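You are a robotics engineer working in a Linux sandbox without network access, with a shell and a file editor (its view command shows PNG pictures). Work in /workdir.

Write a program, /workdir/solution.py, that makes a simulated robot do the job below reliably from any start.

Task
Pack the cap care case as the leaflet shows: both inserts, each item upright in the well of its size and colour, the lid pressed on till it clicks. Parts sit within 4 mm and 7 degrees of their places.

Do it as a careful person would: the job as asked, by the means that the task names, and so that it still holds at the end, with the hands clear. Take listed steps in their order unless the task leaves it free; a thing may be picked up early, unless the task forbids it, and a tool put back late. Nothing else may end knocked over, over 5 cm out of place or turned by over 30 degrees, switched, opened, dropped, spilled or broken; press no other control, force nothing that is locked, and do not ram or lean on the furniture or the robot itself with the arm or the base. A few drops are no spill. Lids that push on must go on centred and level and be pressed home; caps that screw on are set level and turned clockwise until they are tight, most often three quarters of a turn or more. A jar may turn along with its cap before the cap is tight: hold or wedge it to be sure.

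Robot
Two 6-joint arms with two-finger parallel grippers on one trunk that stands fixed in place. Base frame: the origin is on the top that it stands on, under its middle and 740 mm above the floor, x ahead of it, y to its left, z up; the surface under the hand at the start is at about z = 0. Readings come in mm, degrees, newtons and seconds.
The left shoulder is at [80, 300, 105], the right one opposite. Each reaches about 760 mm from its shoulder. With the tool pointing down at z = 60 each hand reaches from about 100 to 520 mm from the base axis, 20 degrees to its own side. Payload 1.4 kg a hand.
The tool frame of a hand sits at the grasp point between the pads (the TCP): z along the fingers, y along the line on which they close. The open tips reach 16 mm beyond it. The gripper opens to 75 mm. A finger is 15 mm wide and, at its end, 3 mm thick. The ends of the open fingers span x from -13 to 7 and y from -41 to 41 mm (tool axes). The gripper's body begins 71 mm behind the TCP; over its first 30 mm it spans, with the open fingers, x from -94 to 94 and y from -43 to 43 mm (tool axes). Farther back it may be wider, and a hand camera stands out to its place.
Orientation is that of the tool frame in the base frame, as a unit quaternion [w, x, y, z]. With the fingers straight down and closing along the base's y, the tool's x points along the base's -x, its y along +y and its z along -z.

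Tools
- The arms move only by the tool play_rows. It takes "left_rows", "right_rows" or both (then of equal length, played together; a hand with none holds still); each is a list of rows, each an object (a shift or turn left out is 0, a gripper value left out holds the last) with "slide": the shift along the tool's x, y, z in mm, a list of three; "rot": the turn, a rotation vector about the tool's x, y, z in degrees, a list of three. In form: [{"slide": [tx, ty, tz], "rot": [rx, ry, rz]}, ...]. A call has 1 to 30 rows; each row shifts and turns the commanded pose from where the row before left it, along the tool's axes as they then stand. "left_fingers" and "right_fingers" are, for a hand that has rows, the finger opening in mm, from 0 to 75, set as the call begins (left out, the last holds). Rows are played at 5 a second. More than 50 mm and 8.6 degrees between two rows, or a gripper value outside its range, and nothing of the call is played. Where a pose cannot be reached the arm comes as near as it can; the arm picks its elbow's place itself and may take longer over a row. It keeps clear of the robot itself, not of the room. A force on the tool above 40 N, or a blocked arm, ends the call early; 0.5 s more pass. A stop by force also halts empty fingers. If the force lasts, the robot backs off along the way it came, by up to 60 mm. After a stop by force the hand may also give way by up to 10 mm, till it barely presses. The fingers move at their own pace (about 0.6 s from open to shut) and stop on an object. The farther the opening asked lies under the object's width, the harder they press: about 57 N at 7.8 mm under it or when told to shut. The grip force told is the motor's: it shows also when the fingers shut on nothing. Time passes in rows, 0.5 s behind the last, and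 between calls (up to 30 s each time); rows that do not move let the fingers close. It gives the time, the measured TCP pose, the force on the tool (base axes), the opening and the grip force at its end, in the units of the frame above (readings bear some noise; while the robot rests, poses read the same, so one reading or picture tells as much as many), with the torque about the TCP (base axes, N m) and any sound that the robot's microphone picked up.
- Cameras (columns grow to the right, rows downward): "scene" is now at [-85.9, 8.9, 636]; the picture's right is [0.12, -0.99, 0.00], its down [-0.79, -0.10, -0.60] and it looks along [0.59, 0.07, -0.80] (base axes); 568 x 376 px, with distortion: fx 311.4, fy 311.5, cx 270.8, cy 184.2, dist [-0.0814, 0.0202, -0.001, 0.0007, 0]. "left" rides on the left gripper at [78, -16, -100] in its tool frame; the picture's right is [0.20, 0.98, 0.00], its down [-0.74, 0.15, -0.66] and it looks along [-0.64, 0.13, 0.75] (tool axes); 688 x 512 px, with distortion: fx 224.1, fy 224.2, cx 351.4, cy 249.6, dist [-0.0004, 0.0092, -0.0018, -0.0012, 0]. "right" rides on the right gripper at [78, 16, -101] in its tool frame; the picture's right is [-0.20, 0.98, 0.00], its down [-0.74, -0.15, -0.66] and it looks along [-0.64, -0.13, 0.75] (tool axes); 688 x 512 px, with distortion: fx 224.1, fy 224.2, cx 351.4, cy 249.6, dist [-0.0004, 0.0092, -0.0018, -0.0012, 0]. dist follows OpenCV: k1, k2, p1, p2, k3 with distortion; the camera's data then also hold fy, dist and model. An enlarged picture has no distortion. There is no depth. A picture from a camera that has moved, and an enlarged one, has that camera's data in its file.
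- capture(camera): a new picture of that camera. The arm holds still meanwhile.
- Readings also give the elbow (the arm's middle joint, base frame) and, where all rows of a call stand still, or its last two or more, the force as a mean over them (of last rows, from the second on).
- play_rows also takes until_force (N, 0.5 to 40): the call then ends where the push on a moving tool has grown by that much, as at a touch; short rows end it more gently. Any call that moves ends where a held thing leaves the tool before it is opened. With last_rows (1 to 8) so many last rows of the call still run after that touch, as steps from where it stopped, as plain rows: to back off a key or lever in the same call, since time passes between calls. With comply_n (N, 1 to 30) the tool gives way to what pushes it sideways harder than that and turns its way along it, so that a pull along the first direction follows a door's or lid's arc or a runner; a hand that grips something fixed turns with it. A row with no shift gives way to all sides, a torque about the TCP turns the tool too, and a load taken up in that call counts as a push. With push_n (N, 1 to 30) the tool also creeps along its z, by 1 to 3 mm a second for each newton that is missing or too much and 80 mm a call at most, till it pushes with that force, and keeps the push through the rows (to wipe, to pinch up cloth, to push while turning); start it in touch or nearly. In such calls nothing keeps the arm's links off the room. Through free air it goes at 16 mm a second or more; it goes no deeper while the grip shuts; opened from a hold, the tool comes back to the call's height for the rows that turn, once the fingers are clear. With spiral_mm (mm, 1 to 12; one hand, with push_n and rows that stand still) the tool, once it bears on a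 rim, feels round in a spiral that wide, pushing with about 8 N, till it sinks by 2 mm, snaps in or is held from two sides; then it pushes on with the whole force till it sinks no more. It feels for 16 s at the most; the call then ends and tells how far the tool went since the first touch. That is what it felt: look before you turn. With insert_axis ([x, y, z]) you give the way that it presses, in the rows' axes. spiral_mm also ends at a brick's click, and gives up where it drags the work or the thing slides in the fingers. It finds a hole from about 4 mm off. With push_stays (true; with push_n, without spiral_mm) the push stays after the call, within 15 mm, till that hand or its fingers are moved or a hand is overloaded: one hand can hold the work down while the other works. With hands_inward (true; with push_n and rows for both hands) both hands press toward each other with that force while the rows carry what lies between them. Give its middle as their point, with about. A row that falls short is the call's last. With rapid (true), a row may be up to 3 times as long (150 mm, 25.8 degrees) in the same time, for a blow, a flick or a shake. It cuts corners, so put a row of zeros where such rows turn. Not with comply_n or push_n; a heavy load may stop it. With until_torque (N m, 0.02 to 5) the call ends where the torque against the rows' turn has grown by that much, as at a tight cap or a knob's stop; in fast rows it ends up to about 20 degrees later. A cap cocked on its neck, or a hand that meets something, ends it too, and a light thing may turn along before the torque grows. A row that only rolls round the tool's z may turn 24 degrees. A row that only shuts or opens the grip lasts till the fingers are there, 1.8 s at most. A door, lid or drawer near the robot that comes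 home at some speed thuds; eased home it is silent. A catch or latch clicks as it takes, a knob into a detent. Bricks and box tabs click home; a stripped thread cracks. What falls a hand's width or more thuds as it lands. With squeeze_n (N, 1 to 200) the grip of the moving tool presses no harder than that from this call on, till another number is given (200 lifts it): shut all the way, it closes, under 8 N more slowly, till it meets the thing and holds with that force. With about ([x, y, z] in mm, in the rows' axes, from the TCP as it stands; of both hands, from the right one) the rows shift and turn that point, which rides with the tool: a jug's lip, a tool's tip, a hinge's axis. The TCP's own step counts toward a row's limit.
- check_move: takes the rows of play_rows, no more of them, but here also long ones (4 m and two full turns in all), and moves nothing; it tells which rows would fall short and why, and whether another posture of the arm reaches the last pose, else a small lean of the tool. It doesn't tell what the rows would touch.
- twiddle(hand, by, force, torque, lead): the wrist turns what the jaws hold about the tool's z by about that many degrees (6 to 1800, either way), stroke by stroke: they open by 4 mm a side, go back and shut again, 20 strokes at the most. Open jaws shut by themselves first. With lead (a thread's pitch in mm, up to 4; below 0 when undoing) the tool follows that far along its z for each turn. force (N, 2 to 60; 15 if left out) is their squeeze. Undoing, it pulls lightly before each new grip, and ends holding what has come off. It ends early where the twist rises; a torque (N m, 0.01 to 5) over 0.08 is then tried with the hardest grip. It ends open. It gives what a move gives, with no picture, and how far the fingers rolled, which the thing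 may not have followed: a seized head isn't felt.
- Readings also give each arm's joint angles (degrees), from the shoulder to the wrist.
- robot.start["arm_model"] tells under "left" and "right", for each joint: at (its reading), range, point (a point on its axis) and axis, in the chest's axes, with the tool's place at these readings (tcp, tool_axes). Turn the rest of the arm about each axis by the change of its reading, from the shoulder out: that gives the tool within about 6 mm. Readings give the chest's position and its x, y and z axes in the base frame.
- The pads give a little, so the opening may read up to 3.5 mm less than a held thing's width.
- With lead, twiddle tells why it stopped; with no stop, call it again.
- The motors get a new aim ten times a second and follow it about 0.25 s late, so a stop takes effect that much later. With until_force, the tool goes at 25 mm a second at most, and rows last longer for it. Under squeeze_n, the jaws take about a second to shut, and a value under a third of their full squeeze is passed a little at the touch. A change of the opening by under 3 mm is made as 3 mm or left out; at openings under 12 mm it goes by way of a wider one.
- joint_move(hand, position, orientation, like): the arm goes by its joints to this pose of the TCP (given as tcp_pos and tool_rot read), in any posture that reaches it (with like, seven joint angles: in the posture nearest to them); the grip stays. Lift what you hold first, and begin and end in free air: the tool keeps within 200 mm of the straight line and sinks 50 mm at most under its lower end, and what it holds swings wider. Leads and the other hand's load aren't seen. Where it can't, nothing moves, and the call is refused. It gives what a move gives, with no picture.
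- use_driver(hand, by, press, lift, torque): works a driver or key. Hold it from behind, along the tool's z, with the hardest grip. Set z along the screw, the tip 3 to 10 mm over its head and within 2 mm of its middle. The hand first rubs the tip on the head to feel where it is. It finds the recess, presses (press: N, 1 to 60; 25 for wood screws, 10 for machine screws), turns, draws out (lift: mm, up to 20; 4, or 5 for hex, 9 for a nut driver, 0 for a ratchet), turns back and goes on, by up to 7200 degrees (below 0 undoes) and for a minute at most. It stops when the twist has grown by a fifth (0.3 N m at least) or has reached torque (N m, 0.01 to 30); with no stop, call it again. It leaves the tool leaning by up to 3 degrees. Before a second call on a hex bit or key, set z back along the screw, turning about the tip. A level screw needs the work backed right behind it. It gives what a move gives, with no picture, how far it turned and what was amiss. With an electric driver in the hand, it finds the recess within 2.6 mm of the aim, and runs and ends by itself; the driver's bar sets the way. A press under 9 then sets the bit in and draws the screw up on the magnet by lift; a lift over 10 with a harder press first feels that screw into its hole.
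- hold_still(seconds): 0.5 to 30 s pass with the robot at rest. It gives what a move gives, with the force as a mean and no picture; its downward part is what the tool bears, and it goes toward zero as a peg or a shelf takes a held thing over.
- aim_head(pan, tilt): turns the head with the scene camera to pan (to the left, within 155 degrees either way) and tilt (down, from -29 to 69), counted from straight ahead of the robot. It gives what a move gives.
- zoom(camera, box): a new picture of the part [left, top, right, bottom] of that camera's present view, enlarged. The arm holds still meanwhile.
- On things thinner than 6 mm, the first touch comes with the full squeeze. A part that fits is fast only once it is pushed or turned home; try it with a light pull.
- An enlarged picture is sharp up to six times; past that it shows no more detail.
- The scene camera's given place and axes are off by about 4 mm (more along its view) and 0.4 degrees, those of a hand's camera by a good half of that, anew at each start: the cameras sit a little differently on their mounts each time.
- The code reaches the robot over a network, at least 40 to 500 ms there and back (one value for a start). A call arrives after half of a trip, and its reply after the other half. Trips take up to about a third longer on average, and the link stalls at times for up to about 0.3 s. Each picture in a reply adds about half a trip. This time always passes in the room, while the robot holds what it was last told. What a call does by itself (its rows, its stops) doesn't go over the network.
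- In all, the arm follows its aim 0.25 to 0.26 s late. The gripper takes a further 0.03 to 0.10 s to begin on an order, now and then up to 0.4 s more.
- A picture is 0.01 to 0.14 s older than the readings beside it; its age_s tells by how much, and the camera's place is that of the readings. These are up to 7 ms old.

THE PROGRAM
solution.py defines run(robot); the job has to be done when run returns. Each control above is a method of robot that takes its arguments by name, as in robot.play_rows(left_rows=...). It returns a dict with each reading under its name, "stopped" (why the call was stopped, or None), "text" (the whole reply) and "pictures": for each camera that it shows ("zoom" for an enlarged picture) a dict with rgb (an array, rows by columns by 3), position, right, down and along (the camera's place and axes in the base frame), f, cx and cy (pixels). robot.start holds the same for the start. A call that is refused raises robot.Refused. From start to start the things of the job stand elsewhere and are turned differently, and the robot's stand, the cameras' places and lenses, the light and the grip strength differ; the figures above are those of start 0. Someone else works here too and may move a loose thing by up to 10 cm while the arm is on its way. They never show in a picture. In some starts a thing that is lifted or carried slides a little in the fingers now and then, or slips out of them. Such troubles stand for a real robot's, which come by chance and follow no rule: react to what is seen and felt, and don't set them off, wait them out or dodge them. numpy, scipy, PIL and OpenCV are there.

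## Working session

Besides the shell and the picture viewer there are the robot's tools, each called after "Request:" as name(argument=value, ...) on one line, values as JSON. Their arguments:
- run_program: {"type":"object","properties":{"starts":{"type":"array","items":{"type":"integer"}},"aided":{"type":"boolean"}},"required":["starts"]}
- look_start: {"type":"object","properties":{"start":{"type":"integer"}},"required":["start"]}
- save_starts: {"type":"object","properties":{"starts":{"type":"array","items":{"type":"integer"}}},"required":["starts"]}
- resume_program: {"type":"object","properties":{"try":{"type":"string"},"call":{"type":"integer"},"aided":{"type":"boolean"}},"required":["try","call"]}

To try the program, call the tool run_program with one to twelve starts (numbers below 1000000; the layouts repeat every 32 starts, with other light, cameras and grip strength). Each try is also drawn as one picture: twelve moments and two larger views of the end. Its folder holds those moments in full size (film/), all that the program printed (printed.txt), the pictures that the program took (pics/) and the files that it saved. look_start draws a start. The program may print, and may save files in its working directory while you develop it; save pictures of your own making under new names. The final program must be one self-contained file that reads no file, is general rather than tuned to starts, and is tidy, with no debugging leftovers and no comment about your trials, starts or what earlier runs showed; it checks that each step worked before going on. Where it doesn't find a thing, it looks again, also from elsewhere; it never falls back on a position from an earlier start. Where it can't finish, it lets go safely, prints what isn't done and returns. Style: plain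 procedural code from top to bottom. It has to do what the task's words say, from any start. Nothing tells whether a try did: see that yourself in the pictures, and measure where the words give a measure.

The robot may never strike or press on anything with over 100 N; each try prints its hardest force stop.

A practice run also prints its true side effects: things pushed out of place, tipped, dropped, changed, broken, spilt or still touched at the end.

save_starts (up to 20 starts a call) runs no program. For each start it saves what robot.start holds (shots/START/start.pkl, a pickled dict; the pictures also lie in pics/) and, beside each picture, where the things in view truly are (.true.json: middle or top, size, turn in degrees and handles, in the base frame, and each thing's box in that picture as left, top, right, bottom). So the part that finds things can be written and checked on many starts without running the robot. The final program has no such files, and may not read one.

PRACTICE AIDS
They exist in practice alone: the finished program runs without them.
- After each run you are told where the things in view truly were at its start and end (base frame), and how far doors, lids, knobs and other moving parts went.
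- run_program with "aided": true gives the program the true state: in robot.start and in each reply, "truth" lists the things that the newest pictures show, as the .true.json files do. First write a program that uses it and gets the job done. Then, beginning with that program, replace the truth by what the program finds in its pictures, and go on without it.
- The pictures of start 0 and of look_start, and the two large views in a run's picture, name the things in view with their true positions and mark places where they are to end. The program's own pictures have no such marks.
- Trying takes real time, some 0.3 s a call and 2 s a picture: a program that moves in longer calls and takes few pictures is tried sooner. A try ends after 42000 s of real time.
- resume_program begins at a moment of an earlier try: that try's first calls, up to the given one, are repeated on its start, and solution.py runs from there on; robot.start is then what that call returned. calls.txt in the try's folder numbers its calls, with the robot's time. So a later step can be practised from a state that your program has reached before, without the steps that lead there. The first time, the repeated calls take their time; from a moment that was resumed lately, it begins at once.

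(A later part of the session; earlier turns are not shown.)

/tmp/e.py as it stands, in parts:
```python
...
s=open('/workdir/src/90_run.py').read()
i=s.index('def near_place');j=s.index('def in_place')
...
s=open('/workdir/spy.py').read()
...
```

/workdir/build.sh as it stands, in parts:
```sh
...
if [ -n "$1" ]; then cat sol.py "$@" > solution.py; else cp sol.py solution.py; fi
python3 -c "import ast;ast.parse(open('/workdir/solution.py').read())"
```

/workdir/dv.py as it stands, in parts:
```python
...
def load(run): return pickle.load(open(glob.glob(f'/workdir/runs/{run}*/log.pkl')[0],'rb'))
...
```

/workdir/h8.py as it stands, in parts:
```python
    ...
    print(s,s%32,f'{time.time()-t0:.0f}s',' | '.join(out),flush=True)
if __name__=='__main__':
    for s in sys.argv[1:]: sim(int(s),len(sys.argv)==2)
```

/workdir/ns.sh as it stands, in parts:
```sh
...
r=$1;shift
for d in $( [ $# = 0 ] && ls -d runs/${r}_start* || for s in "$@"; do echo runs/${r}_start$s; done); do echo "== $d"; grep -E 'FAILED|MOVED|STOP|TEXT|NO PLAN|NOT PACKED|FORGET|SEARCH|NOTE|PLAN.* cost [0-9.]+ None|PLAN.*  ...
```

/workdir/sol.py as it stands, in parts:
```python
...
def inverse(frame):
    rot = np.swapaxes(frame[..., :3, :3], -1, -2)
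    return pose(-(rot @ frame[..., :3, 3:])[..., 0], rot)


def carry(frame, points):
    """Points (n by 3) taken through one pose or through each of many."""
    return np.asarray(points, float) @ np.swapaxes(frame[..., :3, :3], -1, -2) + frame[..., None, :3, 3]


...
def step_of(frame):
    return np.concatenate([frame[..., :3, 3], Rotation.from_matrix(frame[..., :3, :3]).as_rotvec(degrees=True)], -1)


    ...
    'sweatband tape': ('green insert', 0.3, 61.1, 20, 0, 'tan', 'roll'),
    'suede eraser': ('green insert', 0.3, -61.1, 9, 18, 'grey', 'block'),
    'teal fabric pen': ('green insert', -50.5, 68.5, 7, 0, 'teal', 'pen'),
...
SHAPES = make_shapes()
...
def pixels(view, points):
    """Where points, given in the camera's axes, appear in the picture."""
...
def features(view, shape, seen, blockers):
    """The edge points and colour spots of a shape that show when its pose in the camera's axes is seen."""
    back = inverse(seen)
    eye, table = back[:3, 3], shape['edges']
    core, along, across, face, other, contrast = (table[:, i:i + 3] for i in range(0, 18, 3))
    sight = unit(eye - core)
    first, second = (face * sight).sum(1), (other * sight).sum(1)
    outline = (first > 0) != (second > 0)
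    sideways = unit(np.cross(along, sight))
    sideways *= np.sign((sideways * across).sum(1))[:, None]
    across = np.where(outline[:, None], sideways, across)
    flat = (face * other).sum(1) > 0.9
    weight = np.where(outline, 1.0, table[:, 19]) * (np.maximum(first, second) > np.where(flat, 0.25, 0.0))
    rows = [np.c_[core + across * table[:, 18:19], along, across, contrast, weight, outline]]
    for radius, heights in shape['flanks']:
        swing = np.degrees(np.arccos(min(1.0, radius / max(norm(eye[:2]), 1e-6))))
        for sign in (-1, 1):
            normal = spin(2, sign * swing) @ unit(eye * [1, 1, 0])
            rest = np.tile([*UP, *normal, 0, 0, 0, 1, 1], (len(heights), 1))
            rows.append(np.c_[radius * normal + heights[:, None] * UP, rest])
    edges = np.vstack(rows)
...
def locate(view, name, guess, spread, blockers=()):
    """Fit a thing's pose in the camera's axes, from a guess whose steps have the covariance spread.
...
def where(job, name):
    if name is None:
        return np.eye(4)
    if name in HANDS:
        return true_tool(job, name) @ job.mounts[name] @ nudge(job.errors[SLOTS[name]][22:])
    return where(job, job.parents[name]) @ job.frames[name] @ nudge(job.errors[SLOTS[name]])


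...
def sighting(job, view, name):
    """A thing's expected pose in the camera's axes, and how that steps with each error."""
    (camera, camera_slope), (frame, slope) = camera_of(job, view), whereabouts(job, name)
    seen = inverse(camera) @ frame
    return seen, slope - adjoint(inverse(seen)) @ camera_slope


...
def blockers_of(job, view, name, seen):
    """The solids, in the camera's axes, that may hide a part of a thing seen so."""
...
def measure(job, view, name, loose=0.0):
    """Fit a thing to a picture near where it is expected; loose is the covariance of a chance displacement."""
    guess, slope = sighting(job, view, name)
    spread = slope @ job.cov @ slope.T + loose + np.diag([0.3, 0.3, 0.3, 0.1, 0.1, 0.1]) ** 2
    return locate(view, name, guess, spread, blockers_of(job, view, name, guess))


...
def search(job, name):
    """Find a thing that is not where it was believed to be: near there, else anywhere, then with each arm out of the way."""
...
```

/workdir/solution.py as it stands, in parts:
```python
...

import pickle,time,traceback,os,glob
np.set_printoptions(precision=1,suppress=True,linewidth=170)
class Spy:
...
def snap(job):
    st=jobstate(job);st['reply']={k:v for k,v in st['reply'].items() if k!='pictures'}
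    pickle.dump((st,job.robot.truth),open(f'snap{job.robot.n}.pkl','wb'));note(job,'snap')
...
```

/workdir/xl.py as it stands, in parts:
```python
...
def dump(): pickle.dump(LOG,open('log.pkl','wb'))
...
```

```bash
cd /workdir && sed -n '196,262p' runs/039_start71/notes.txt | sed -E 's/\.0([],) ])/\1/g; s/ +/ /g' | cut -c1-150; ls runs/039_start94/pics | sed -n '1,3p'; ls runs/039_start94/pics | grep -E '^4(4[7-9]|5|6)'
```

```text
[220] PLAN rinse bottle left tilt 8 lean 0 w 30 cost 0 grey insert [-42.1 -0. -0. ] 1s ([338, 352, 39], 157, 0) [338.5 352.3 0.1]
[223] doubt 1.6
[225] check left rinse bottle 0.80/1 [ 0. 0. -0. 0. -0. -0.] cam 0.5
[226] glide err [ 0.5 -0.2 -0.4 -0.3 -0.3 0. ]
[227] check left rinse bottle 0.77/1 [ 0. 0. -0. 0. -0. -0.] cam 0.7
[228] glide err [ 0.3 -0.1 0.6 -0.1 -0.1 -0.1]
[230] glide err [ 2. 0.3 3.2 -0.2 0.6 0. ]
[231] check left rinse bottle 0.80/0.8 [ 0.7 0.3 -0.4 0.1 -0.3 -0. ] cam 0.1
[231] take 28.8 ([337, 353, 58], 157, 0) [ 1.1 -0.1 1.8 0.1 0.4 -0. ]
[231] doubt 1.6
[233] check left rinse bottle 0.45/0.8 0.79/0.9 [-2.2 -1.7 -8.5 -0.3 -0.9 -0. ] cam 0.0
[233] check left grey insert 0.80/0.3 [ 0. -0. -0. 0. -0. -0.] cam 0.1
[233] PUT FAILED ([236, 259, 68], 142, 1) [233.1 257.1 33.9]
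[233] PLAN rinse bottle left held tilt 7 lean 0 w 30 cost 0 grey insert [-42.1 0. -0. ] 0s ([236, 259, 68], 142, 1) [233.1 257.1 33.9]
[233] doubt 0.4
[235] check left rinse bottle 0.79/0.9 [ 0.1 -0. -0.1 -0. -0. 0. ] cam 0.0
[235] check left grey insert 0.79/0.4 [ 0. -0. -0. 0. -0. -0.] cam 0.4
[236] glide to 25 [-0. -0.2 32. 0.1 -0.1 0.2] -> [-0.5 -0.2 26.4 -0.2 0.1 -0.3] [0.4, -0.6, -0.1]
[237] check left rinse bottle 0.81/0.9 [-0. 0. -0. 0. 0. 0.] cam 0.0
[237] check left grey insert 0.78/0.3 [-0. 0. -0. 0. -0. 0.] cam 0.7
[238] glide to 25 [-0.5 -1.1 26.7 -0.2 0.1 -0.3] -> [ 1.2 0.6 25.5 0.2 -0.2 -0.1] [0.5, 0.7, -0.8]
[239] check left rinse bottle 0.82/0.9 [ 0. 0. -0. 0. 0. 0.] cam 0.0
[239] check left grey insert 0.78/0.4 [ 0. -0. 0. 0. 0. 0.] cam 0.1
[240] glide to 25 [ 1.2 0.4 25.7 0.2 -0.2 -0.3] -> [ 0.2 0.2 24.4 -0.2 0. 0.1] [-0.8, -0.1, 1.2]
[241] check left rinse bottle 0.84/0.9 [ 0. 0. -0. 0. -0. 0.] cam 0.0
[241] check left grey insert 0.79/0.3 [-0. 0. 0. 0. 0. -0.] cam 0.2
[242] glide to 13 [-0.1 -0.2 24.3 -0.2 0.1 0.1] -> [-1.2 0.2 12.7 0.2 0. 0.2] [1.3, 0.2, 0.7]
[243] glide to -1 [-1.2 0.2 12.7 0.2 0. 0.2] -> [-1. 0.1 5.1 0.1 -0.1 -0.1] [0, 0.7, 6.4]
[244] glide to -1 [-1. 0.1 5.1 0.1 -0.1 -0.1] -> [-0.9 0.3 4.7 0.1 -0.1 -0.1] [-1.4, 0.6, 13.3]
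[245] glide to 27 [-0.9 0.3 4.7 0.1 -0.1 -0.1] -> [-0.9 0. 13.9 -0.1 0.8 -0.1] [-0.5, 0.4, 1.8]
[246] check left rinse bottle 0.81/0.8 [-0. -0. 0.1 0. -0. 0. ] cam 0.0
[246] check left grey insert 0.77/0.3 [-0. 0. -0. 0. -0. -0.] cam 0.5
[248] check scene rinse bottle 0.88/0.6 [ 1.3 -1. -0.2 -0.1 0.1 -0. ] cam 0.0
[248] check scene grey insert 0.80/0.4 [-1.4 -0.2 0.1 0. 0. -0.2] cam 0.0
[249] glide to 25 [-0.5 -1.8 14.1 -0.2 0.8 0.2] -> [ 3.1 1. 25.3 -0. -0.1 0.1] [2.2, -0.4, 2.9]
[250] check left rinse bottle 0.81/0.9 [ 0. 0. -0. 0. -0. 0.] cam 0.0
[250] check left grey insert 0.80/0.3 [ 0. -0. -0. -0. 0. 0.] cam 1.0
[251] glide to 25 [ 2.1 1.8 25.2 -0.1 -0.2 0.1] -> [ 0.3 0. 24.9 -0.1 -0.1 -0.2] [0.9, 1.2, 0.1]
[252] check left rinse bottle 0.80/0.9 [ 0. 0. -0. 0. -0. 0.] cam 0.0
[252] check left grey insert 0.80/0.3 [ 0. 0. 0. 0. 0. -0.] cam 0.4
[253] glide to 13 [ 0. 0.2 24.5 -0.1 -0.1 -0.2] -> [-0.5 -0.9 14.4 -0.1 -0.1 -0.3] [-0.3, 1.2, 0]
[254] glide to -1 [-0.5 -0.9 14.4 -0.1 -0.1 -0.3] -> [-0.7 -0.9 5.1 0.2 0. 0.3] [1, 1.8, 7.9]
[255] glide to -1 [-0.7 -0.9 5.1 0.2 0. 0.3] -> [-0.7 -0.2 4.6 0.1 -0. -0. ] [0.8, -0.6, 15]
[256] glide to 27 [-0.7 -0.2 4.6 0.1 -0. -0. ] -> [-0.7 -0.4 13.9 0. 0.4 -0. ] [-0.3, 0.2, 0.3]
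[257] check left rinse bottle 0.78/0.8 [ 0. -0. 0. 0. -0. 0.] cam 0.0
[257] check left grey insert 0.78/0.3 [-0. 0. -0. 0. -0. 0.] cam 0.6
[259] check scene rinse bottle 0.87/0.6 [ 0.9 -1.5 0. -0.2 0.2 0. ] cam 0.0
[259] check scene grey insert 0.83/0.4 [ 0. -0. 0.1 0. 0. -0. ] cam 0.0
[260] glide to 25 [-0.6 -2.1 13.7 -0.2 0.7 -0.2] -> [ 3.2 2. 25. 0.1 -0.6 0.4] [-0.2, -1, -0.6]
[261] check left rinse bottle 0.81/0.9 [ 0. 0. -0. 0. -0. 0.] cam 0.0
[261] check left grey insert 0.81/0.3 [ 0. 0. 0. -0. 0. -0.] cam 1.1
[262] glide to 25 [ 2.5 2.2 25. 0.2 -0.7 0.3] -> [-0.1 0.6 24.5 -0. -0. -0. ] [0.5, 0.7, 0.6]
[263] check left rinse bottle 0.79/0.9 [ 0. 0. -0. 0. -0. 0.] cam 0.0
[263] check left grey insert 0.81/0.3 [ 0. -0. 0. 0. 0. -0.] cam 0.5
[264] glide to 13 [-0.5 0.6 24.6 -0.1 -0.1 -0.1] -> [-1.3 0.3 13.4 -0.1 0.1 -0. ] [-0.7, 0.2, -0.1]
[265] glide to -1 [-1.3 0.3 13.4 -0.1 0.1 -0. ] -> [-0.8 -0.7 4.7 0.1 0.2 -0. ] [-0.1, 0.4, 7.4]
[266] glide to -1 [-0.8 -0.7 4.7 0.1 0.2 -0. ] -> [-0.9 -0.6 4.2 0.3 -0.1 0.1] [-1, 0.6, 12.6]
[267] glide to 27 [-0.9 -0.6 4.2 0.3 -0.1 0.1] -> [-1. 0.3 15. -0.2 0.5 -0. ] [-0.4, -0.3, 0.2]
[268] check left rinse bottle 0.77/0.8 [ 0. 0. 0. 0. -0. 0.] cam 0.0
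[268] check left grey insert 0.77/0.3 [-0. 0. -0. 0. -0. 0.] cam 0.7
[270] check scene rinse bottle 0.84/0.6 [ 1. -0.7 -0.9 -0.1 0.3 0. ] cam 0.0
[270] check scene grey insert 0.82/0.4 [-0. -0. 0.1 0. 0. -0. ] cam 0.0
[271] glide to 25 [-0.7 -1.1 14.3 -0.3 0.9 -0.1] -> [ 3.6 1.2 24.2 0.2 -0.7 -0.6] [1.3, 0.1, 1.5]
[272] check left rinse bottle 0.81/0.9 [ 0. 0. -0. 0. -0. 0.] cam 0.0
[272] check left grey insert 0.81/0.3 [ 0. 0. -0. -0. 0. 0.] cam 0.9
[273] glide to 25 [ 2.7 1.9 24.9 0.2 -0.9 -0.5] -> [-0.2 0.1 25.1 -0.2 -0. 0.2] [0.7, 0.2, 1.1]
[274] check left rinse bottle 0.81/0.9 [ 0. 0. 0. 0. -0. 0.] cam 0.0
000_left.json
000_left.png
000_right.json
447_zoom.json
447_zoom.png
451_zoom.json
451_zoom.png
454_zoom.json
454_zoom.png
456_zoom.json
456_zoom.png
462_zoom.json
462_zoom.png
465_zoom.json
465_zoom.png
467_zoom.json
467_zoom.png
```

```bash
cd /workdir && cat rp.py; cat wk.py; cat s1.py | head -30
```

```text
from dv2 import *
import os
def rundir(s,run=None): return sorted(glob.glob(f'/workdir/runs/{run or "*"}_start{s}'))[-1]
class Replay:
    def __init__(s,d): s.log=pickle.load(open(d+'/log.pkl','rb'));s.start=s.log[0][2];s.i=1;s.Refused=Exception
    def __getattr__(s,k):
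        def f(**kw):
            assert s.log[s.i][0]==k,(s.i,k,s.log[s.i][0]);s.i+=1;return s.log[s.i-1][2]
        return f
def loadjob(d):
    st,T=pickle.load(open(d+'/job.pkl','rb'));return SimpleNamespace(robot=None,**st),T

import json
class Replay2(Replay):
    """replays a logged run, with the pictures from its pics folder"""
    def __init__(s,d):
        Replay.__init__(s,d);s.files=[f for f in sorted(glob.glob(d+'/pics/*.png')) if not os.path.basename(f).startswith('000')];s.k=0;s.n=0
    def __getattr__(s,k):
        def f(**kw):
            if s.i>=len(s.log) or s.log[s.i][0]!=k: raise StopIteration((s.i,k))
            r=dict(s.log[s.i][2]);s.i+=1;s.n+=1
            if k in('zoom','capture'):
                r['pictures']={'zoom' if k=='zoom' else kw['camera']:picfile(s.files[s.k])};s.k+=1
            return r
        return f
def picfile(f):
    j=json.load(open(f[:-4]+'.json'));j['rgb']=cv2.imread(f)[...,::-1].copy();return j
from rp import *
ims=[]
for f in sys.argv[1:]:
    st,v,n,a,t=pickle.load(open(glob.glob(f'runs/{f}*.pkl')[0],'rb'));job=SimpleNamespace(**st)
    v['tones']={};v['smooth']=cv2.GaussianBlur(v['image'],(0,0),.7)
    fit=measure(job,v,n,a[0]);im=overlay(v,[fit],1);ims.append(cv2.resize(im,(688,512)))
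    print(f,n,fit and {k:round(float(fit[k]),2) for k in('support','colour','share')},t and (t['centre'],t['yaw'],t['tilt']))
cv2.imwrite('pics/m.png',tiles(ims,2)[...,::-1])
from rp import *
G=spot.__globals__;_adopt=adopt;_look=look
class Stop(Exception): pass
def ad(job,name,sights,least):
    _adopt(job,name,sights,least)
    q=max([s[0] for s in sights],default=0)
    if least==SURE: print('  ',name,round(q,2),end=';')
G['adopt']=ad
for d in sys.argv[1:]:
    job=new_job(Replay2(d));t=time.time()
    for hand in HANDS:
        joints = job.joints[hand]
        follow(job, hand, [np.array([joints[0], -10, 72, 80, 90, joints[5]]), np.array([0, -25, 80, 70, 90, 0]), PARK])
    views = sweep(job, (66, 22, -22, -66))
    def lk(job,cam,p,r): return min([v for v in views if 'dist' not in v],key=lambda v:norm(shown(job,v,[p])[0][0]-[284,188]))
    G['look']=lk
    spot(job, views, LARGE);find_walls(job, views);spot(job, views, SMALL)
    T={t['name']:t for t in job.robot.start['truth']}
    print(d[-2:],f'{time.time()-t:.0f}s missing',[n for n in LARGE+SMALL if n not in job.frames],'wrong',[n for n in job.frames if n in T and n!='leaflet' and norm(where(job,n)[:2,3]-T[n]['centre'][:2])>12])
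```

```bash
cd /workdir && cat dv2.py | head -60; cat > rr.py <<'EOF'
"""replay a logged dev run offline up to a call: job,G,views = replay(rundir, n)"""
import pickle,glob,os,json,re,sys,time,cv2,numpy as np
from types import SimpleNamespace
np.set_printoptions(precision=1,suppress=True,linewidth=170)
class End(Exception): pass
def picfile(f):
    j=json.load(open(f[:-4]+'.json'));j['rgb']=cv2.imread(f)[...,::-1].copy();return j
class Player:
    class Refused(Exception): pass
    def __init__(s,d,n0,stop):
        s.log=pickle.load(open(d+'/log.pkl','rb'));s.start=s.log[0][2];s.n=n0;s.stop=stop;s.truth={}
        files=sorted([f for f in glob.glob(d+'/pics/*.png') if not os.path.basename(f).startswith('000')],key=lambda f:int(os.path.basename(f).split('_')[0]))
        s.files=dict(zip([i for i,l in enumerate(s.log) if l[0] in('zoom','capture')],files))
        for l in s.log[:n0+1]: s.truth.update({t['name']:t for t in l[2].get('truth',[])})
    def __getattr__(s,k):
        def f(**kw):
            if s.n>=s.stop or s.n+1>=len(s.log): raise End()
            if s.log[s.n+1][0]!=k: print('DIVERGED at',s.n+1,k,s.log[s.n+1][0]);raise End()
            s.n+=1;r=dict(s.log[s.n][2]);s.truth.update({t['name']:t for t in r.get('truth',[])})
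            if k in('zoom','capture'): r['pictures']={'zoom' if k=='zoom' else kw['camera']:picfile(s.files[s.n])}
            return r
        return f
def module(d=None):
    src=open(d+'/solution.py' if d else '/workdir/sol.py').read().split('\nimport pickle,time')[0]
    G={'__name__':'m'};exec(compile(src,'own' if d else '/workdir/sol.py','exec'),G);return G
def replay(d,stop,own=True,hook=None):
    d=d if '/' in d else '/workdir/runs/'+d
    G=module(d if own else None)
    snaps=[n for n in (int(re.findall(r'snap(\d+)',f)[0]) for f in glob.glob(d+'/snap*.pkl')) if n<stop]
    n0=max(snaps,default=0);p=Player(d,n0,stop)
    job=G['new_job'](p)
    if n0:
        vars(job).update(pickle.load(open(f'{d}/snap{n0}.pkl','rb'))[0]);G['survey']=lambda job:True
    views={};vo=G['view_of']
    def view_of(job,*a):
        v=vo(job,*a);views[p.n]=(v,{k:(x.copy() if hasattr(x,'copy') else x) for k,x in vars(job).items() if k!='robot'},dict(p.truth));return v
    G['view_of']=view_of;G['new_job']=lambda r:job
    if hook: hook(G,job)
    try: G['run'](p)
    except End: pass
    return job,SimpleNamespace(**G),views
def state(views,n): return SimpleNamespace(robot=None,**{k:(x.copy() if hasattr(x,'copy') else x) for k,x in views[n][1].items()})
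def draw(S,job,view,name,seen,img=None,col=(255,0,0),k=1):
    img=cv2.resize(view['rgb'],None,fx=k,fy=k,interpolation=cv2.INTER_CUBIC) if img is None else img
    m=S.features(view,S.SHAPES[name],seen,S.blockers_of(job,view,name,seen))
    for p in m['places']: cv2.circle(img,tuple(np.int32(((p+.5)*k-.5)*16)),14,col,-1,cv2.LINE_AA,4)
    return img
def show(ims,cols=2,size=None):
    h=max(i.shape[0] for i in ims);w=max(i.shape[1] for i in ims)
    ims=[np.pad(i,((0,h-i.shape[0]),(0,w-i.shape[1]),(0,0))) for i in ims]+[np.zeros((h,w,3),np.uint8)]*(-len(ims)%cols)
    im=np.vstack([np.hstack(ims[i:i+cols]) for i in range(0,len(ims),cols)])
    if size: im=cv2.resize(im,None,fx=size/im.shape[1],fy=size/im.shape[1],interpolation=cv2.INTER_AREA)
    cv2.imwrite('/workdir/pics/m.png',im[...,::-1])
EOF
cat > /tmp/t.py <<'EOF'
from rr import *
job,S,views=replay('039_start71',237)
ims=[]
for n in (231,235):
    v=views[n][0];j=state(views,n);f=S.measure(j,v,'rinse bottle');print(n,f['seen'][:3,3],f['support'],v['f'])
    ims.append(draw(S,j,v,'rinse bottle',f['seen']))
show(ims)
EOF
PYTHONPATH=. OMP_NUM_THREADS=1 python3 /tmp/t.py
```

```text
from dv import load,gain,save,grid
import sol,pickle,glob,sys,time
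from sol import *
np.set_printoptions(precision=2,suppress=True,linewidth=170)
def rawview(c,gains=None):
    v={k:c[k] for k in ('f','fy','cx','cy','dist') if k in c}
    v['rgb']=c['rgb'];v['pose']=pose(c['position'],np.array([c['right'],c['down'],c['along']]).T)
    if gains is None: gains=wood_gain(c['rgb'])
    v['image']=(c['rgb']*gains).astype(np.float32);v['smooth']=cv2.GaussianBlur(v['image'],(0,0),.7);v['tones']={}
    v['free']=np.zeros(c['rgb'].shape[:2],np.float32);v['free'][3:-3,3:-3]=1
    return v
def wood_gain(rgb):
    t=np.log(cv2.resize(rgb,None,fx=.25,fy=.25,interpolation=cv2.INTER_AREA).reshape(-1,3)+5.)
    warm=t[:,0]-t[:,2];k=(warm>.3)&(warm<1.1)&(np.abs(t[:,0]-t[:,1]-.38*warm)<.15)
    return np.array(COLOURS['wood'])/(np.exp(np.median(t[k],0))-5)
def tpose(t): return standing(t['centre'][0],t['centre'][1],t['yaw'],t['foot_top_z'][0])
def overlay(v,fits,s=2,box=None):
    im=cv2.resize(gain(v['rgb']),None,fx=s,fy=s,interpolation=cv2.INTER_CUBIC)
    for f in fits:
        if f is None: continue
        u=pixels(v,carry(f['seen'],f['marks']['points']));w=f['weight']/max(f['weight'].max(),1e-9)
        for p,k in zip(u,w): cv2.circle(im,tuple(int(x) for x in np.round(((p+.5)*s-.5)*8)),7,(0,255,255) if k>.15 else (255,0,255),-1,cv2.LINE_AA,3)
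    if box is not None: im=cv2.getRectSubPix(im,(int(box[2]),int(box[3])),(float(box[0]*s),float(box[1]*s)))
    return im
def tiles(ims,n):
    ims=ims+[np.zeros_like(ims[0])]*(-len(ims)%n)
    return np.vstack([np.hstack(ims[i:i+n]) for i in range(0,len(ims),n)])Traceback (most recent call last):
  File "/tmp/t.py", line 1, in <module>
    from rr import *
  File "/workdir/rr.py", line 2, in <module>
    import pickle,glob,os,json,re,sys,time,cv2,numpy as np
ModuleNotFoundError: No module named 'cv2'
```

```bash
cd /workdir && cp /tmp/t.py t.py && OMP_NUM_THREADS=1 python3 t.py
```

```text
231 [  2.4 -41.2 163.1] 0.7970885978921423 616.6
235 [  2.1 -49.4 166.8] 0.7863609062651973 537.3
```

View /workdir/pics/m.png

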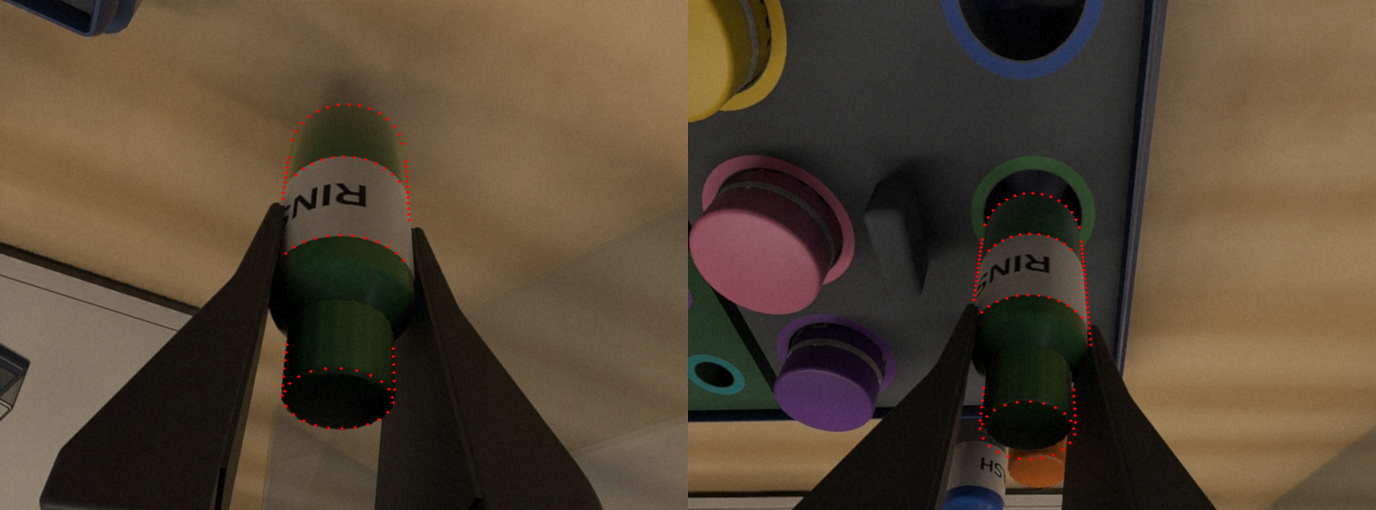

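```bash
cd /workdir && cat > t.py <<'EOF'
from rr import *
job,S,views=replay('039_start94',470)
ims=[];name='suede eraser'
for n in (450,454,458,464):
    v=views[n][0];j=state(views,n);f=S.measure(j,v,name);print(n,f['seen'][:3,3],f['support'],v['f'],views[n][2][name]['centre'],S.where(j,name)[:3,3])
    im=draw(S,j,v,name,S.sighting(j,v,name)[0],col=(0,255,255))
    ims.append(np.uint8(np.clip(draw(S,j,v,name,f['seen'],im)*1.5,0,255)))
show(ims)
EOF
OMP_NUM_THREADS=1 python3 t.py
```

```text
450 [  5.9 -67.4 138.2] 0.714064684897979 772.3 [264.0, -256.0, 22.0] [ 262.3 -256.3   -0. ]
454 [  2.9 -46.5 142.2] 0.7079295951220714 761.5 [263.0, -254.0, 45.0] [ 263.7 -256.5   21.8]
458 [  2.9 -46.6 142.4] 0.7289823288625552 551.7 [461.0, 203.0, 58.0] [465.1 201.6  34.6]
464 [  3.5 -47.7 141.3] 0.41213225867298064 560.7 [446.0, 208.0, 49.0] [452.7 204.3  19. ]
```

View /workdir/pics/m.png

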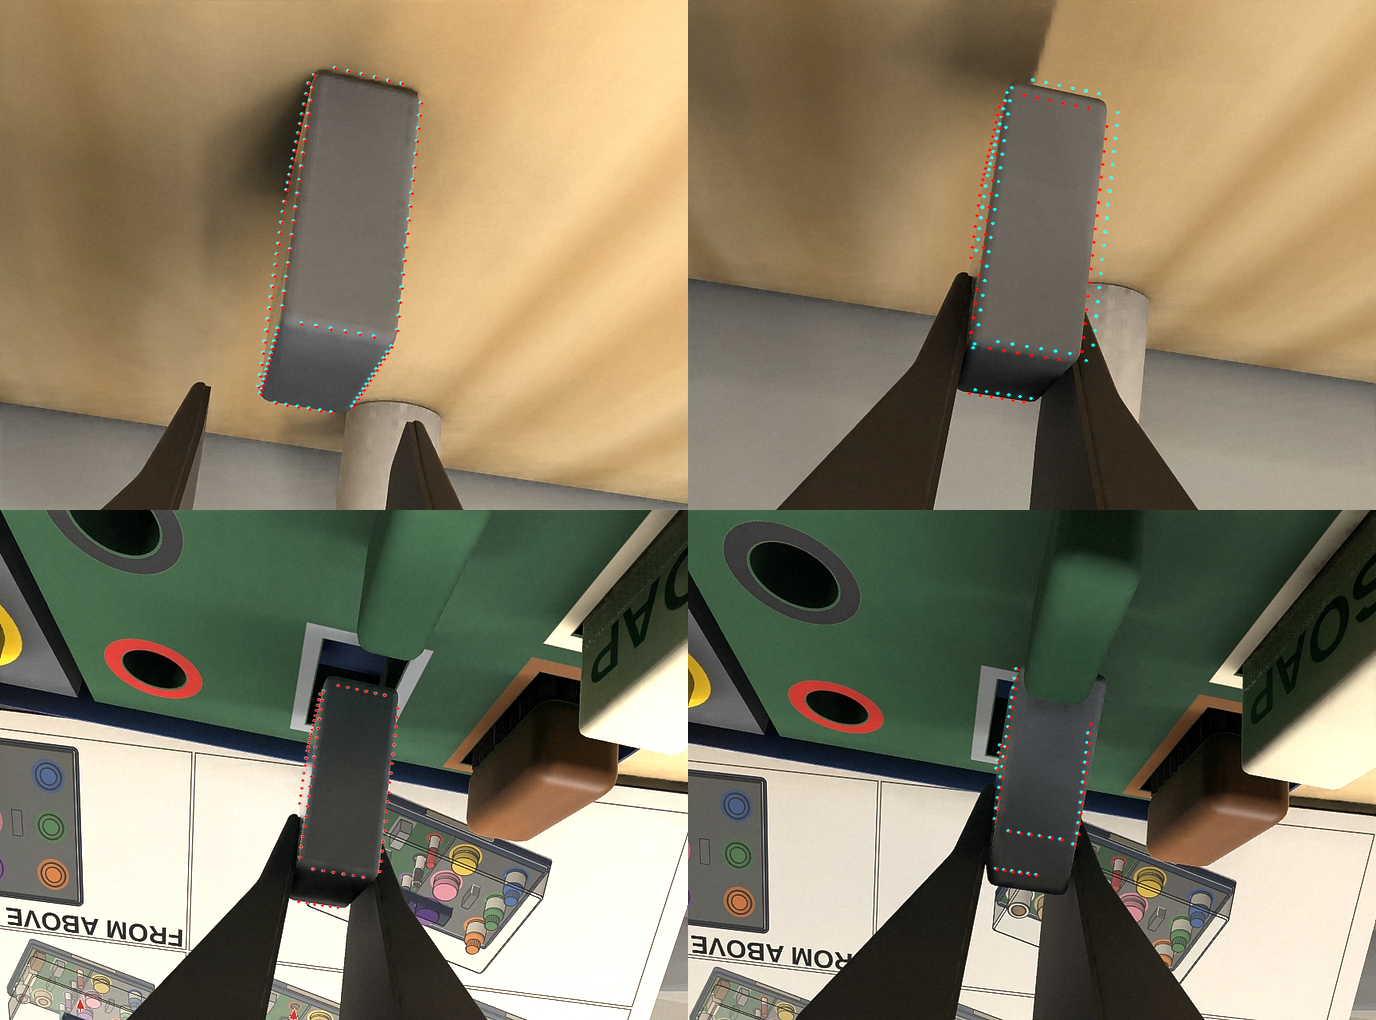

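```bash
cd /workdir && python3 - <<'EOF'
import json,glob,collections
S=collections.defaultdict(collections.Counter)
for f in glob.glob('shots/*/pics/*.true.json'):
    j=json.load(open(f))
    for t in (j if isinstance(j,list) else j.get('things',j.get('truth'))):
        S[t['name']][str(t.get('size'))]+=1
for k,v in S.items(): print(k,dict(v))
print(t)
EOF
grep -h "take \|TAKE FAILED" runs/039*/notes.txt | awk '{print $3}' | sort -n | awk '{printf "%s ", $1}' | cut -c1-900; cat g6.py | head -60
```

```text
care case {'[308.0, 198.0, 32.0]': 96}
grey insert {'[144.0, 184.0, 42.0]': 96}
wash bottle {'[30.0, 30.0, 78.0]': 96}
rinse bottle {'[30.0, 30.0, 78.0]': 90}
proofer bottle {'[30.0, 30.0, 78.0]': 96}
wax jar {'[38.0, 38.0, 44.0]': 96}
paste jar {'[38.0, 38.0, 44.0]': 90}
balm jar {'[38.0, 38.0, 44.0]': 96}
green insert {'[144.0, 184.0, 42.0]': 96}
red fabric pen {'[14.0, 14.0, 80.0]': 96}
black fabric pen {'[14.0, 14.0, 80.0]': 96}
purple fabric pen {'[14.0, 14.0, 80.0]': 96}
teal fabric pen {'[14.0, 14.0, 80.0]': 96}
suede eraser {'[18.0, 36.0, 44.0]': 96}
sweatband tape {'[40.0, 40.0, 42.0]': 96}
felt brush {'[22.0, 46.0, 44.0]': 96}
stain soap {'[22.0, 46.0, 44.0]': 12}
{'name': 'stain soap', 'centre': [252.0, -406.0, 22.0], 'size': [22.0, 46.0, 44.0], 'yaw': 103.0, 'tilt': 0, 'foot_top_z': [0.0, 44.0]}
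FAILED FAILED FAILED FAILED FAILED FAILED FAILED FAILED FAILED FAILED FAILED FAILED FAILED FAILED FAILED FAILED FAILED FAILED FAILED FAILED FAILED FAILED FAILED FAILED FAILED FAILED FAILED FAILED FAILED FAILED FAILED FAILED FAILED FAILED FAILED FAILED FAILED FAILED FAILED FAILED FAILED 11.3 11.4 11.4 11.5 11.5 11.5 11.5 11.5 11.5 11.5 11.5 11.6 11.6 11.6 11.6 11.6 11.7 12.8 12.9 12.9 12.9 12.9 12.9 12.9 12.9 12.9 12.9 12.9 12.9 12.9 12.9 12.9 12.9 12.9 13.0 13.0 13.0 13.0 13.1 13.1 13.1 16.1 16.2 16.2 16.2 16.4 16.5 16.6 16.6 21.3 21.3 21.3 21.4 21.4 21.4 21.4 21.4 21.5 21.5 21.5 21.5 21.5 21.5 23.7 23.8 23.8 23.8 23.8 23.9 28.5 28.5 28.5 28.5 28.5 28.6 28.6 28.6 28.6 28.6 28.7 28.7 28.7 28.7 28.7 28.8 28.8 28.8 28.8 28.8 28.8 28.9 28.9 28.9 31.3 31.4 31.4 32.8 33.0 33.0 33.0 33.1 33.1 33.1 33.1 33.3 36.7 36.7 36.7 36.8 36.8 36.9 36.9 36.9 36.9 36.9 36.9 37.0 37.0 37.0 37.0 37.0 37.0 37.
from g3 import *
HB={o:hand_balls('right',o) for o in set(ops)};P=np.array([HB[o] for o in ops])
L=np.einsum('nbij,nkj->nbki',rel[:,:,0,:3],np.concatenate([P[...,:3],1+0*P[...,:1]],-1))
def gg(p):
    cam=P[...,0]>20;rad=np.where(cam,np.minimum(P[...,3],p[-1]),np.minimum(P[...,3],p[-2]));out=[]
    caps=[(2,(0,-p[0],p[1]),(0,p[0],p[1]),p[2]),(1,(0,-p[3],0),(0,p[3],0),p[4]),(1,(0,0,0),(0,0,264),p[5])]
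    for o in (0,3):
        for l,a,b,r in caps:
            q=L[:,o+l];out.append((norm(q-np.clip(q,a,b))-rad-r).min(1))
    return np.min(out,0)
def res(p): g=gg(p);return np.where(hit,g,np.minimum(g,0))
r=least_squares(res,[74,-76,50,15,42,45,9,9],loss='soft_l1',f_scale=2);print(r.x,np.percentile(gg(r.x)[hit],[0,2,10,25,50,75,90,98,100]))
```

```bash
cd /workdir && cat > col.py <<'EOF'
"""col.py name runs...: keeps the locate() inputs of hand-camera checks on a thing -> /tmp/col_<name>.pkl"""
from rr import *
name=sys.argv[1];out=[]
for d in sys.argv[2:]:
    m=re.search(r'\[(\d+)\] PACKED '+name,open(d+'/notes.txt').read())
    if not m: continue
    def hook(G,job):
        ch=G['check']
        def check(job,view,n,*a,**k):
            r=ch(job,view,n,*a,**k)
            if n==name and view['camera']!='scene':
                guess,slope=G['sighting'](job,view,n)
                v={k:view[k] for k in('f','cx','cy','camera','pose')};v['image']=view['image'].astype(np.float16)
                held=job.parents[n] in('left','right')
                if sum(o['d']==d and o['held']==held for o in out)<2:
                    out.append(dict(d=d,n=job.robot.n,view=v,guess=guess,blockers=G['blockers_of'](job,view,n,guess),held=held,rot=G['where'](job,n)))
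            return r
        G['check']=check
    replay(d,int(m[1]),hook=hook)
pickle.dump(out,open(f'/tmp/col_{name[:5]}.pkl','wb'));print(len(out))
EOF
time OMP_NUM_THREADS=1 python3 col.py "suede eraser" runs/039_start* 
cat > t.py <<'EOF'
from rr import *
G=module();S=SimpleNamespace(**G);C=pickle.load(open('/tmp/col_suede.pkl','rb'))
ims=[]
for c in C[1::4]+C[2::4]:
    v=c['view'];p=S.pixels(v,S.carry(c['guess'],[[0,0,22]]))[0]
    im=np.uint8(np.clip(v['image'].astype(np.float32)*1.2,0,255))
    ims.append(cv2.getRectSubPix(im,(230,420),(float(p[0]),float(p[1]))))
show(ims,8,1600)
EOF
python3 t.py
```

```text
DIVERGED at 426 play_rows aim_head
28
real	0m37.229s
user	0m35.076s
sys	0m2.124s
```

View /workdir/pics/m.png

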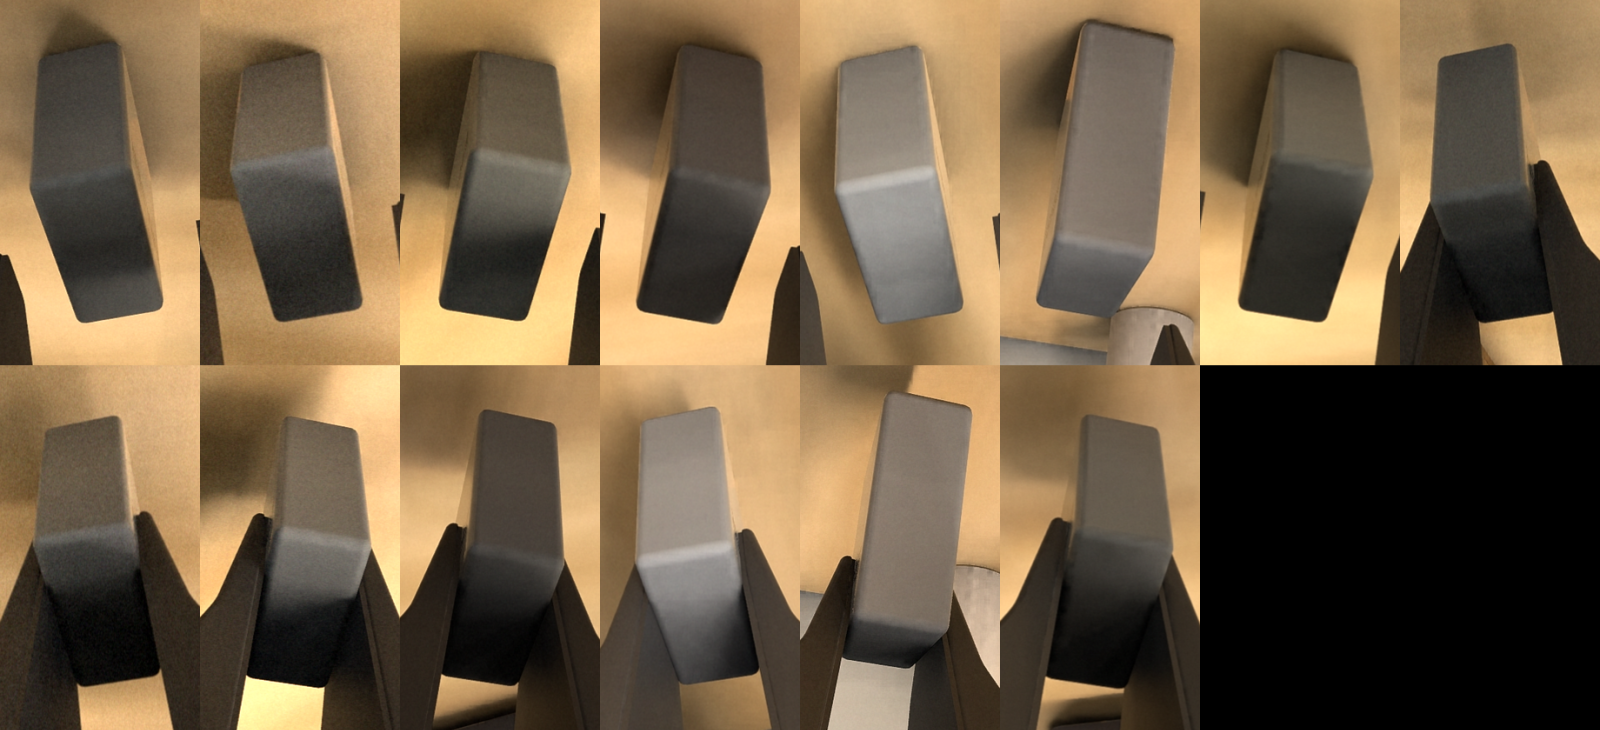

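```bash
cd /workdir && (OMP_NUM_THREADS=1 python3 col.py "stain soap" runs/039_start* & OMP_NUM_THREADS=1 python3 col.py "felt brush" runs/039_start* ; wait) && cat > t.py <<'EOF'
from rr import *
src=open('sol.py').read()
def variant(th):
    s=src.replace("outline = (first > 0) != (second > 0)",f"outline = (first > {th}) != (second > {th})").replace("np.where(flat, 0.25, 0.0)",f"np.where(flat, 0.25, {th})")
    G={};exec(s,G);return SimpleNamespace(**G)
def prep(v):
    v=dict(v);v['image']=v['image'].astype(np.float32);v['smooth']=cv2.GaussianBlur(v['image'],(0,0),.7);v['tones']={}
    v['free']=np.pad(np.ones(np.subtract(v['image'].shape[:2],6),np.float32),3);return v
for name in ('suede eraser','stain soap','felt brush'):
    C=pickle.load(open(f'/tmp/col_{name[:5]}.pkl','rb'));V=[prep(c['view']) for c in C]
    for th in (0,.1,.15,.2,.27):
        S=variant(th);R=[]
        for c,v in zip(C,V):
            f=S.locate(v,name,c['guess'],np.diag([2,2,2,2,2,2.])**2,c['blockers'])
            R.append(np.r_[f['support'],S.step_of(S.inverse(c['guess'])@f['seen']),c['held']])
        R=np.array(R);print(name,th,*[f"{'held' if h else 'table'} sup {R[R[:,7]==h,0].mean():.2f} min {R[R[:,7]==h,0].min():.2f} rms {np.sqrt((R[R[:,7]==h,1:7]**2).mean(0))}" for h in (0,1)])
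EOF
OMP_NUM_THREADS=1 python3 t.py
```

```text
32
32
suede eraser 0 table sup 0.81 min 0.71 rms [0.1 0.6 0.8 1.1 0.3 0.3] held sup 0.73 min 0.64 rms [0.5 1.1 0.8 0.9 0.5 1. ]
suede eraser 0.1 table sup 0.85 min 0.79 rms [0.2 0.7 0.9 0.4 0.3 0.5] held sup 0.75 min 0.66 rms [0.8 1.5 1.3 1.4 0.8 0.8]
suede eraser 0.15 table sup 0.85 min 0.79 rms [0.2 0.7 0.9 0.4 0.3 0.5] held sup 0.74 min 0.58 rms [0.8 1.5 1.1 1.5 1.  0.9]
suede eraser 0.2 table sup 0.85 min 0.79 rms [0.2 0.7 0.9 0.4 0.3 0.5] held sup 0.72 min 0.58 rms [0.8 1.5 1.2 1.6 1.  0.9]
suede eraser 0.27 table sup 0.85 min 0.79 rms [0.2 0.7 0.9 0.4 0.3 0.5] held sup 0.74 min 0.58 rms [0.9 1.2 1.2 1.8 1.  1. ]
stain soap 0 table sup 0.82 min 0.74 rms [0.3 0.4 0.5 0.9 0.3 0.5] held sup 0.84 min 0.66 rms [0.4 0.2 0.3 0.3 0.6 0.5]
stain soap 0.1 table sup 0.84 min 0.73 rms [0.3 0.3 0.9 0.8 0.4 0.3] held sup 0.84 min 0.74 rms [0.5 0.2 0.4 0.6 0.7 1.3]
stain soap 0.15 table sup 0.84 min 0.73 rms [0.3 0.3 0.9 0.8 0.4 0.3] held sup 0.84 min 0.74 rms [0.5 0.2 0.4 0.6 0.7 1.3]
stain soap 0.2 table sup 0.84 min 0.73 rms [0.3 0.3 0.9 0.8 0.4 0.3] held sup 0.84 min 0.74 rms [0.5 0.2 0.4 0.6 0.7 1.3]
stain soap 0.27 table sup 0.84 min 0.73 rms [0.3 0.3 0.9 0.8 0.4 0.3] held sup 0.84 min 0.74 rms [0.5 0.2 0.4 0.6 0.7 1.3]
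felt brush 0 table sup 0.83 min 0.78 rms [0.5 1.6 1.4 1.2 0.6 0.3] held sup 0.83 min 0.78 rms [0.3 0.9 0.7 1.5 0.6 0.7]
felt brush 0.1 table sup 0.85 min 0.81 rms [0.5 1.1 0.9 0.9 0.7 0.2] held sup 0.79 min 0.72 rms [0.8 1.9 1.1 1.4 1.1 1.5]
felt brush 0.15 table sup 0.84 min 0.68 rms [0.5 1.1 0.9 1.1 0.7 0.2] held sup 0.79 min 0.73 rms [0.8 1.6 0.9 1.7 1.1 1.3]
felt brush 0.2 table sup 0.84 min 0.68 rms [0.5 1.1 0.9 1.1 0.7 0.2] held sup 0.79 min 0.73 rms [0.8 1.6 0.9 1.7 1.1 1.3]
felt brush 0.27 table sup 0.84 min 0.68 rms [0.5 1.1 0.9 1.1 0.7 0.2] held sup 0.79 min 0.73 rms [0.8 1.6 0.9 1.7 1.1 1.3]
```

```bash
cd /workdir && cat >> t.py <<'EOF'
EOF
python3 - <<'EOF'
s=open('/workdir/t.py').read()
s=s[:s.index("for name in")]+'''
import pickle
st=pickle.load(open('runs/039_start94/job.pkl','rb'))[0];M=st['mounts']
ims=[]
for name in ('suede eraser','felt brush'):
    C=[c for c in pickle.load(open(f'/tmp/col_{name[:5]}.pkl','rb')) if c['held']][::2];V=[prep(c['view']) for c in C]
    for th in (0,.15):
        S=variant(th);R=[]
        for c,v in zip(C,V):
            f=S.locate(v,name,c['guess'],np.diag([2,2,2,2,2,2.])**2,c['blockers'])
            T=M[v['camera']]@f['seen']
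            R.append(np.r_[f['support'],np.degrees(T[1,2]),np.degrees(min(T[1,:2],key=abs))])
            if th and len(ims)<14:
                im=np.uint8(np.clip(v['image']*1.2,0,255))
                for p in S.features(v,S.SHAPES[name],f['seen'],c['blockers'])['places']: cv2.circle(im,tuple(np.int32(p*16)),18,(255,0,0),-1,cv2.LINE_AA,4)
                p=S.pixels(v,S.carry(c['guess'],[[0,0,22]]))[0];ims.append(cv2.getRectSubPix(im,(230,420),(float(p[0]),float(p[1]))))
        print(name,th);print(np.array(R).T)
show(ims,7,1600)
'''
open('/workdir/t.py','w').write(s)
EOF
OMP_NUM_THREADS=1 python3 t.py
```

```text
suede eraser 0
[[ 0.7  0.8  0.7  0.7  0.7  0.6  0.6]
 [-0.   1.3 -0.1 -0.7  0.8 -0.3  0.3]
 [-0.4  0.1  2.4  0.   0.1 -0.2  2.5]]
suede eraser 0.15
[[ 0.8  0.7  0.8  0.7  0.7  0.7  0.6]
 [-0.7  1.3  0.7  0.9  1.1  0.  -1.4]
 [-0.9  0.4  0.5  1.3 -0.5  0.8  0.2]]
felt brush 0
[[ 0.8  0.9  0.8  0.9  0.8  0.8  0.9  0.9]
 [ 0.6  0.4 -1.   0.8  0.5 -0.2 -0.1 -0.1]
 [ 0.4 -0.6  0.7  2.2 -0.1  1.1  0.2  0.3]]
felt brush 0.15
[[ 0.7  0.8  0.8  0.8  0.8  0.7  0.8  0.8]
 [-0.  -0.2 -2.5  0.2 -0.4 -0.4 -1.3 -0.5]
 [ 1.9 -1.   2.4  1.2 -0.7  1.8 -1.6  2.6]]
```

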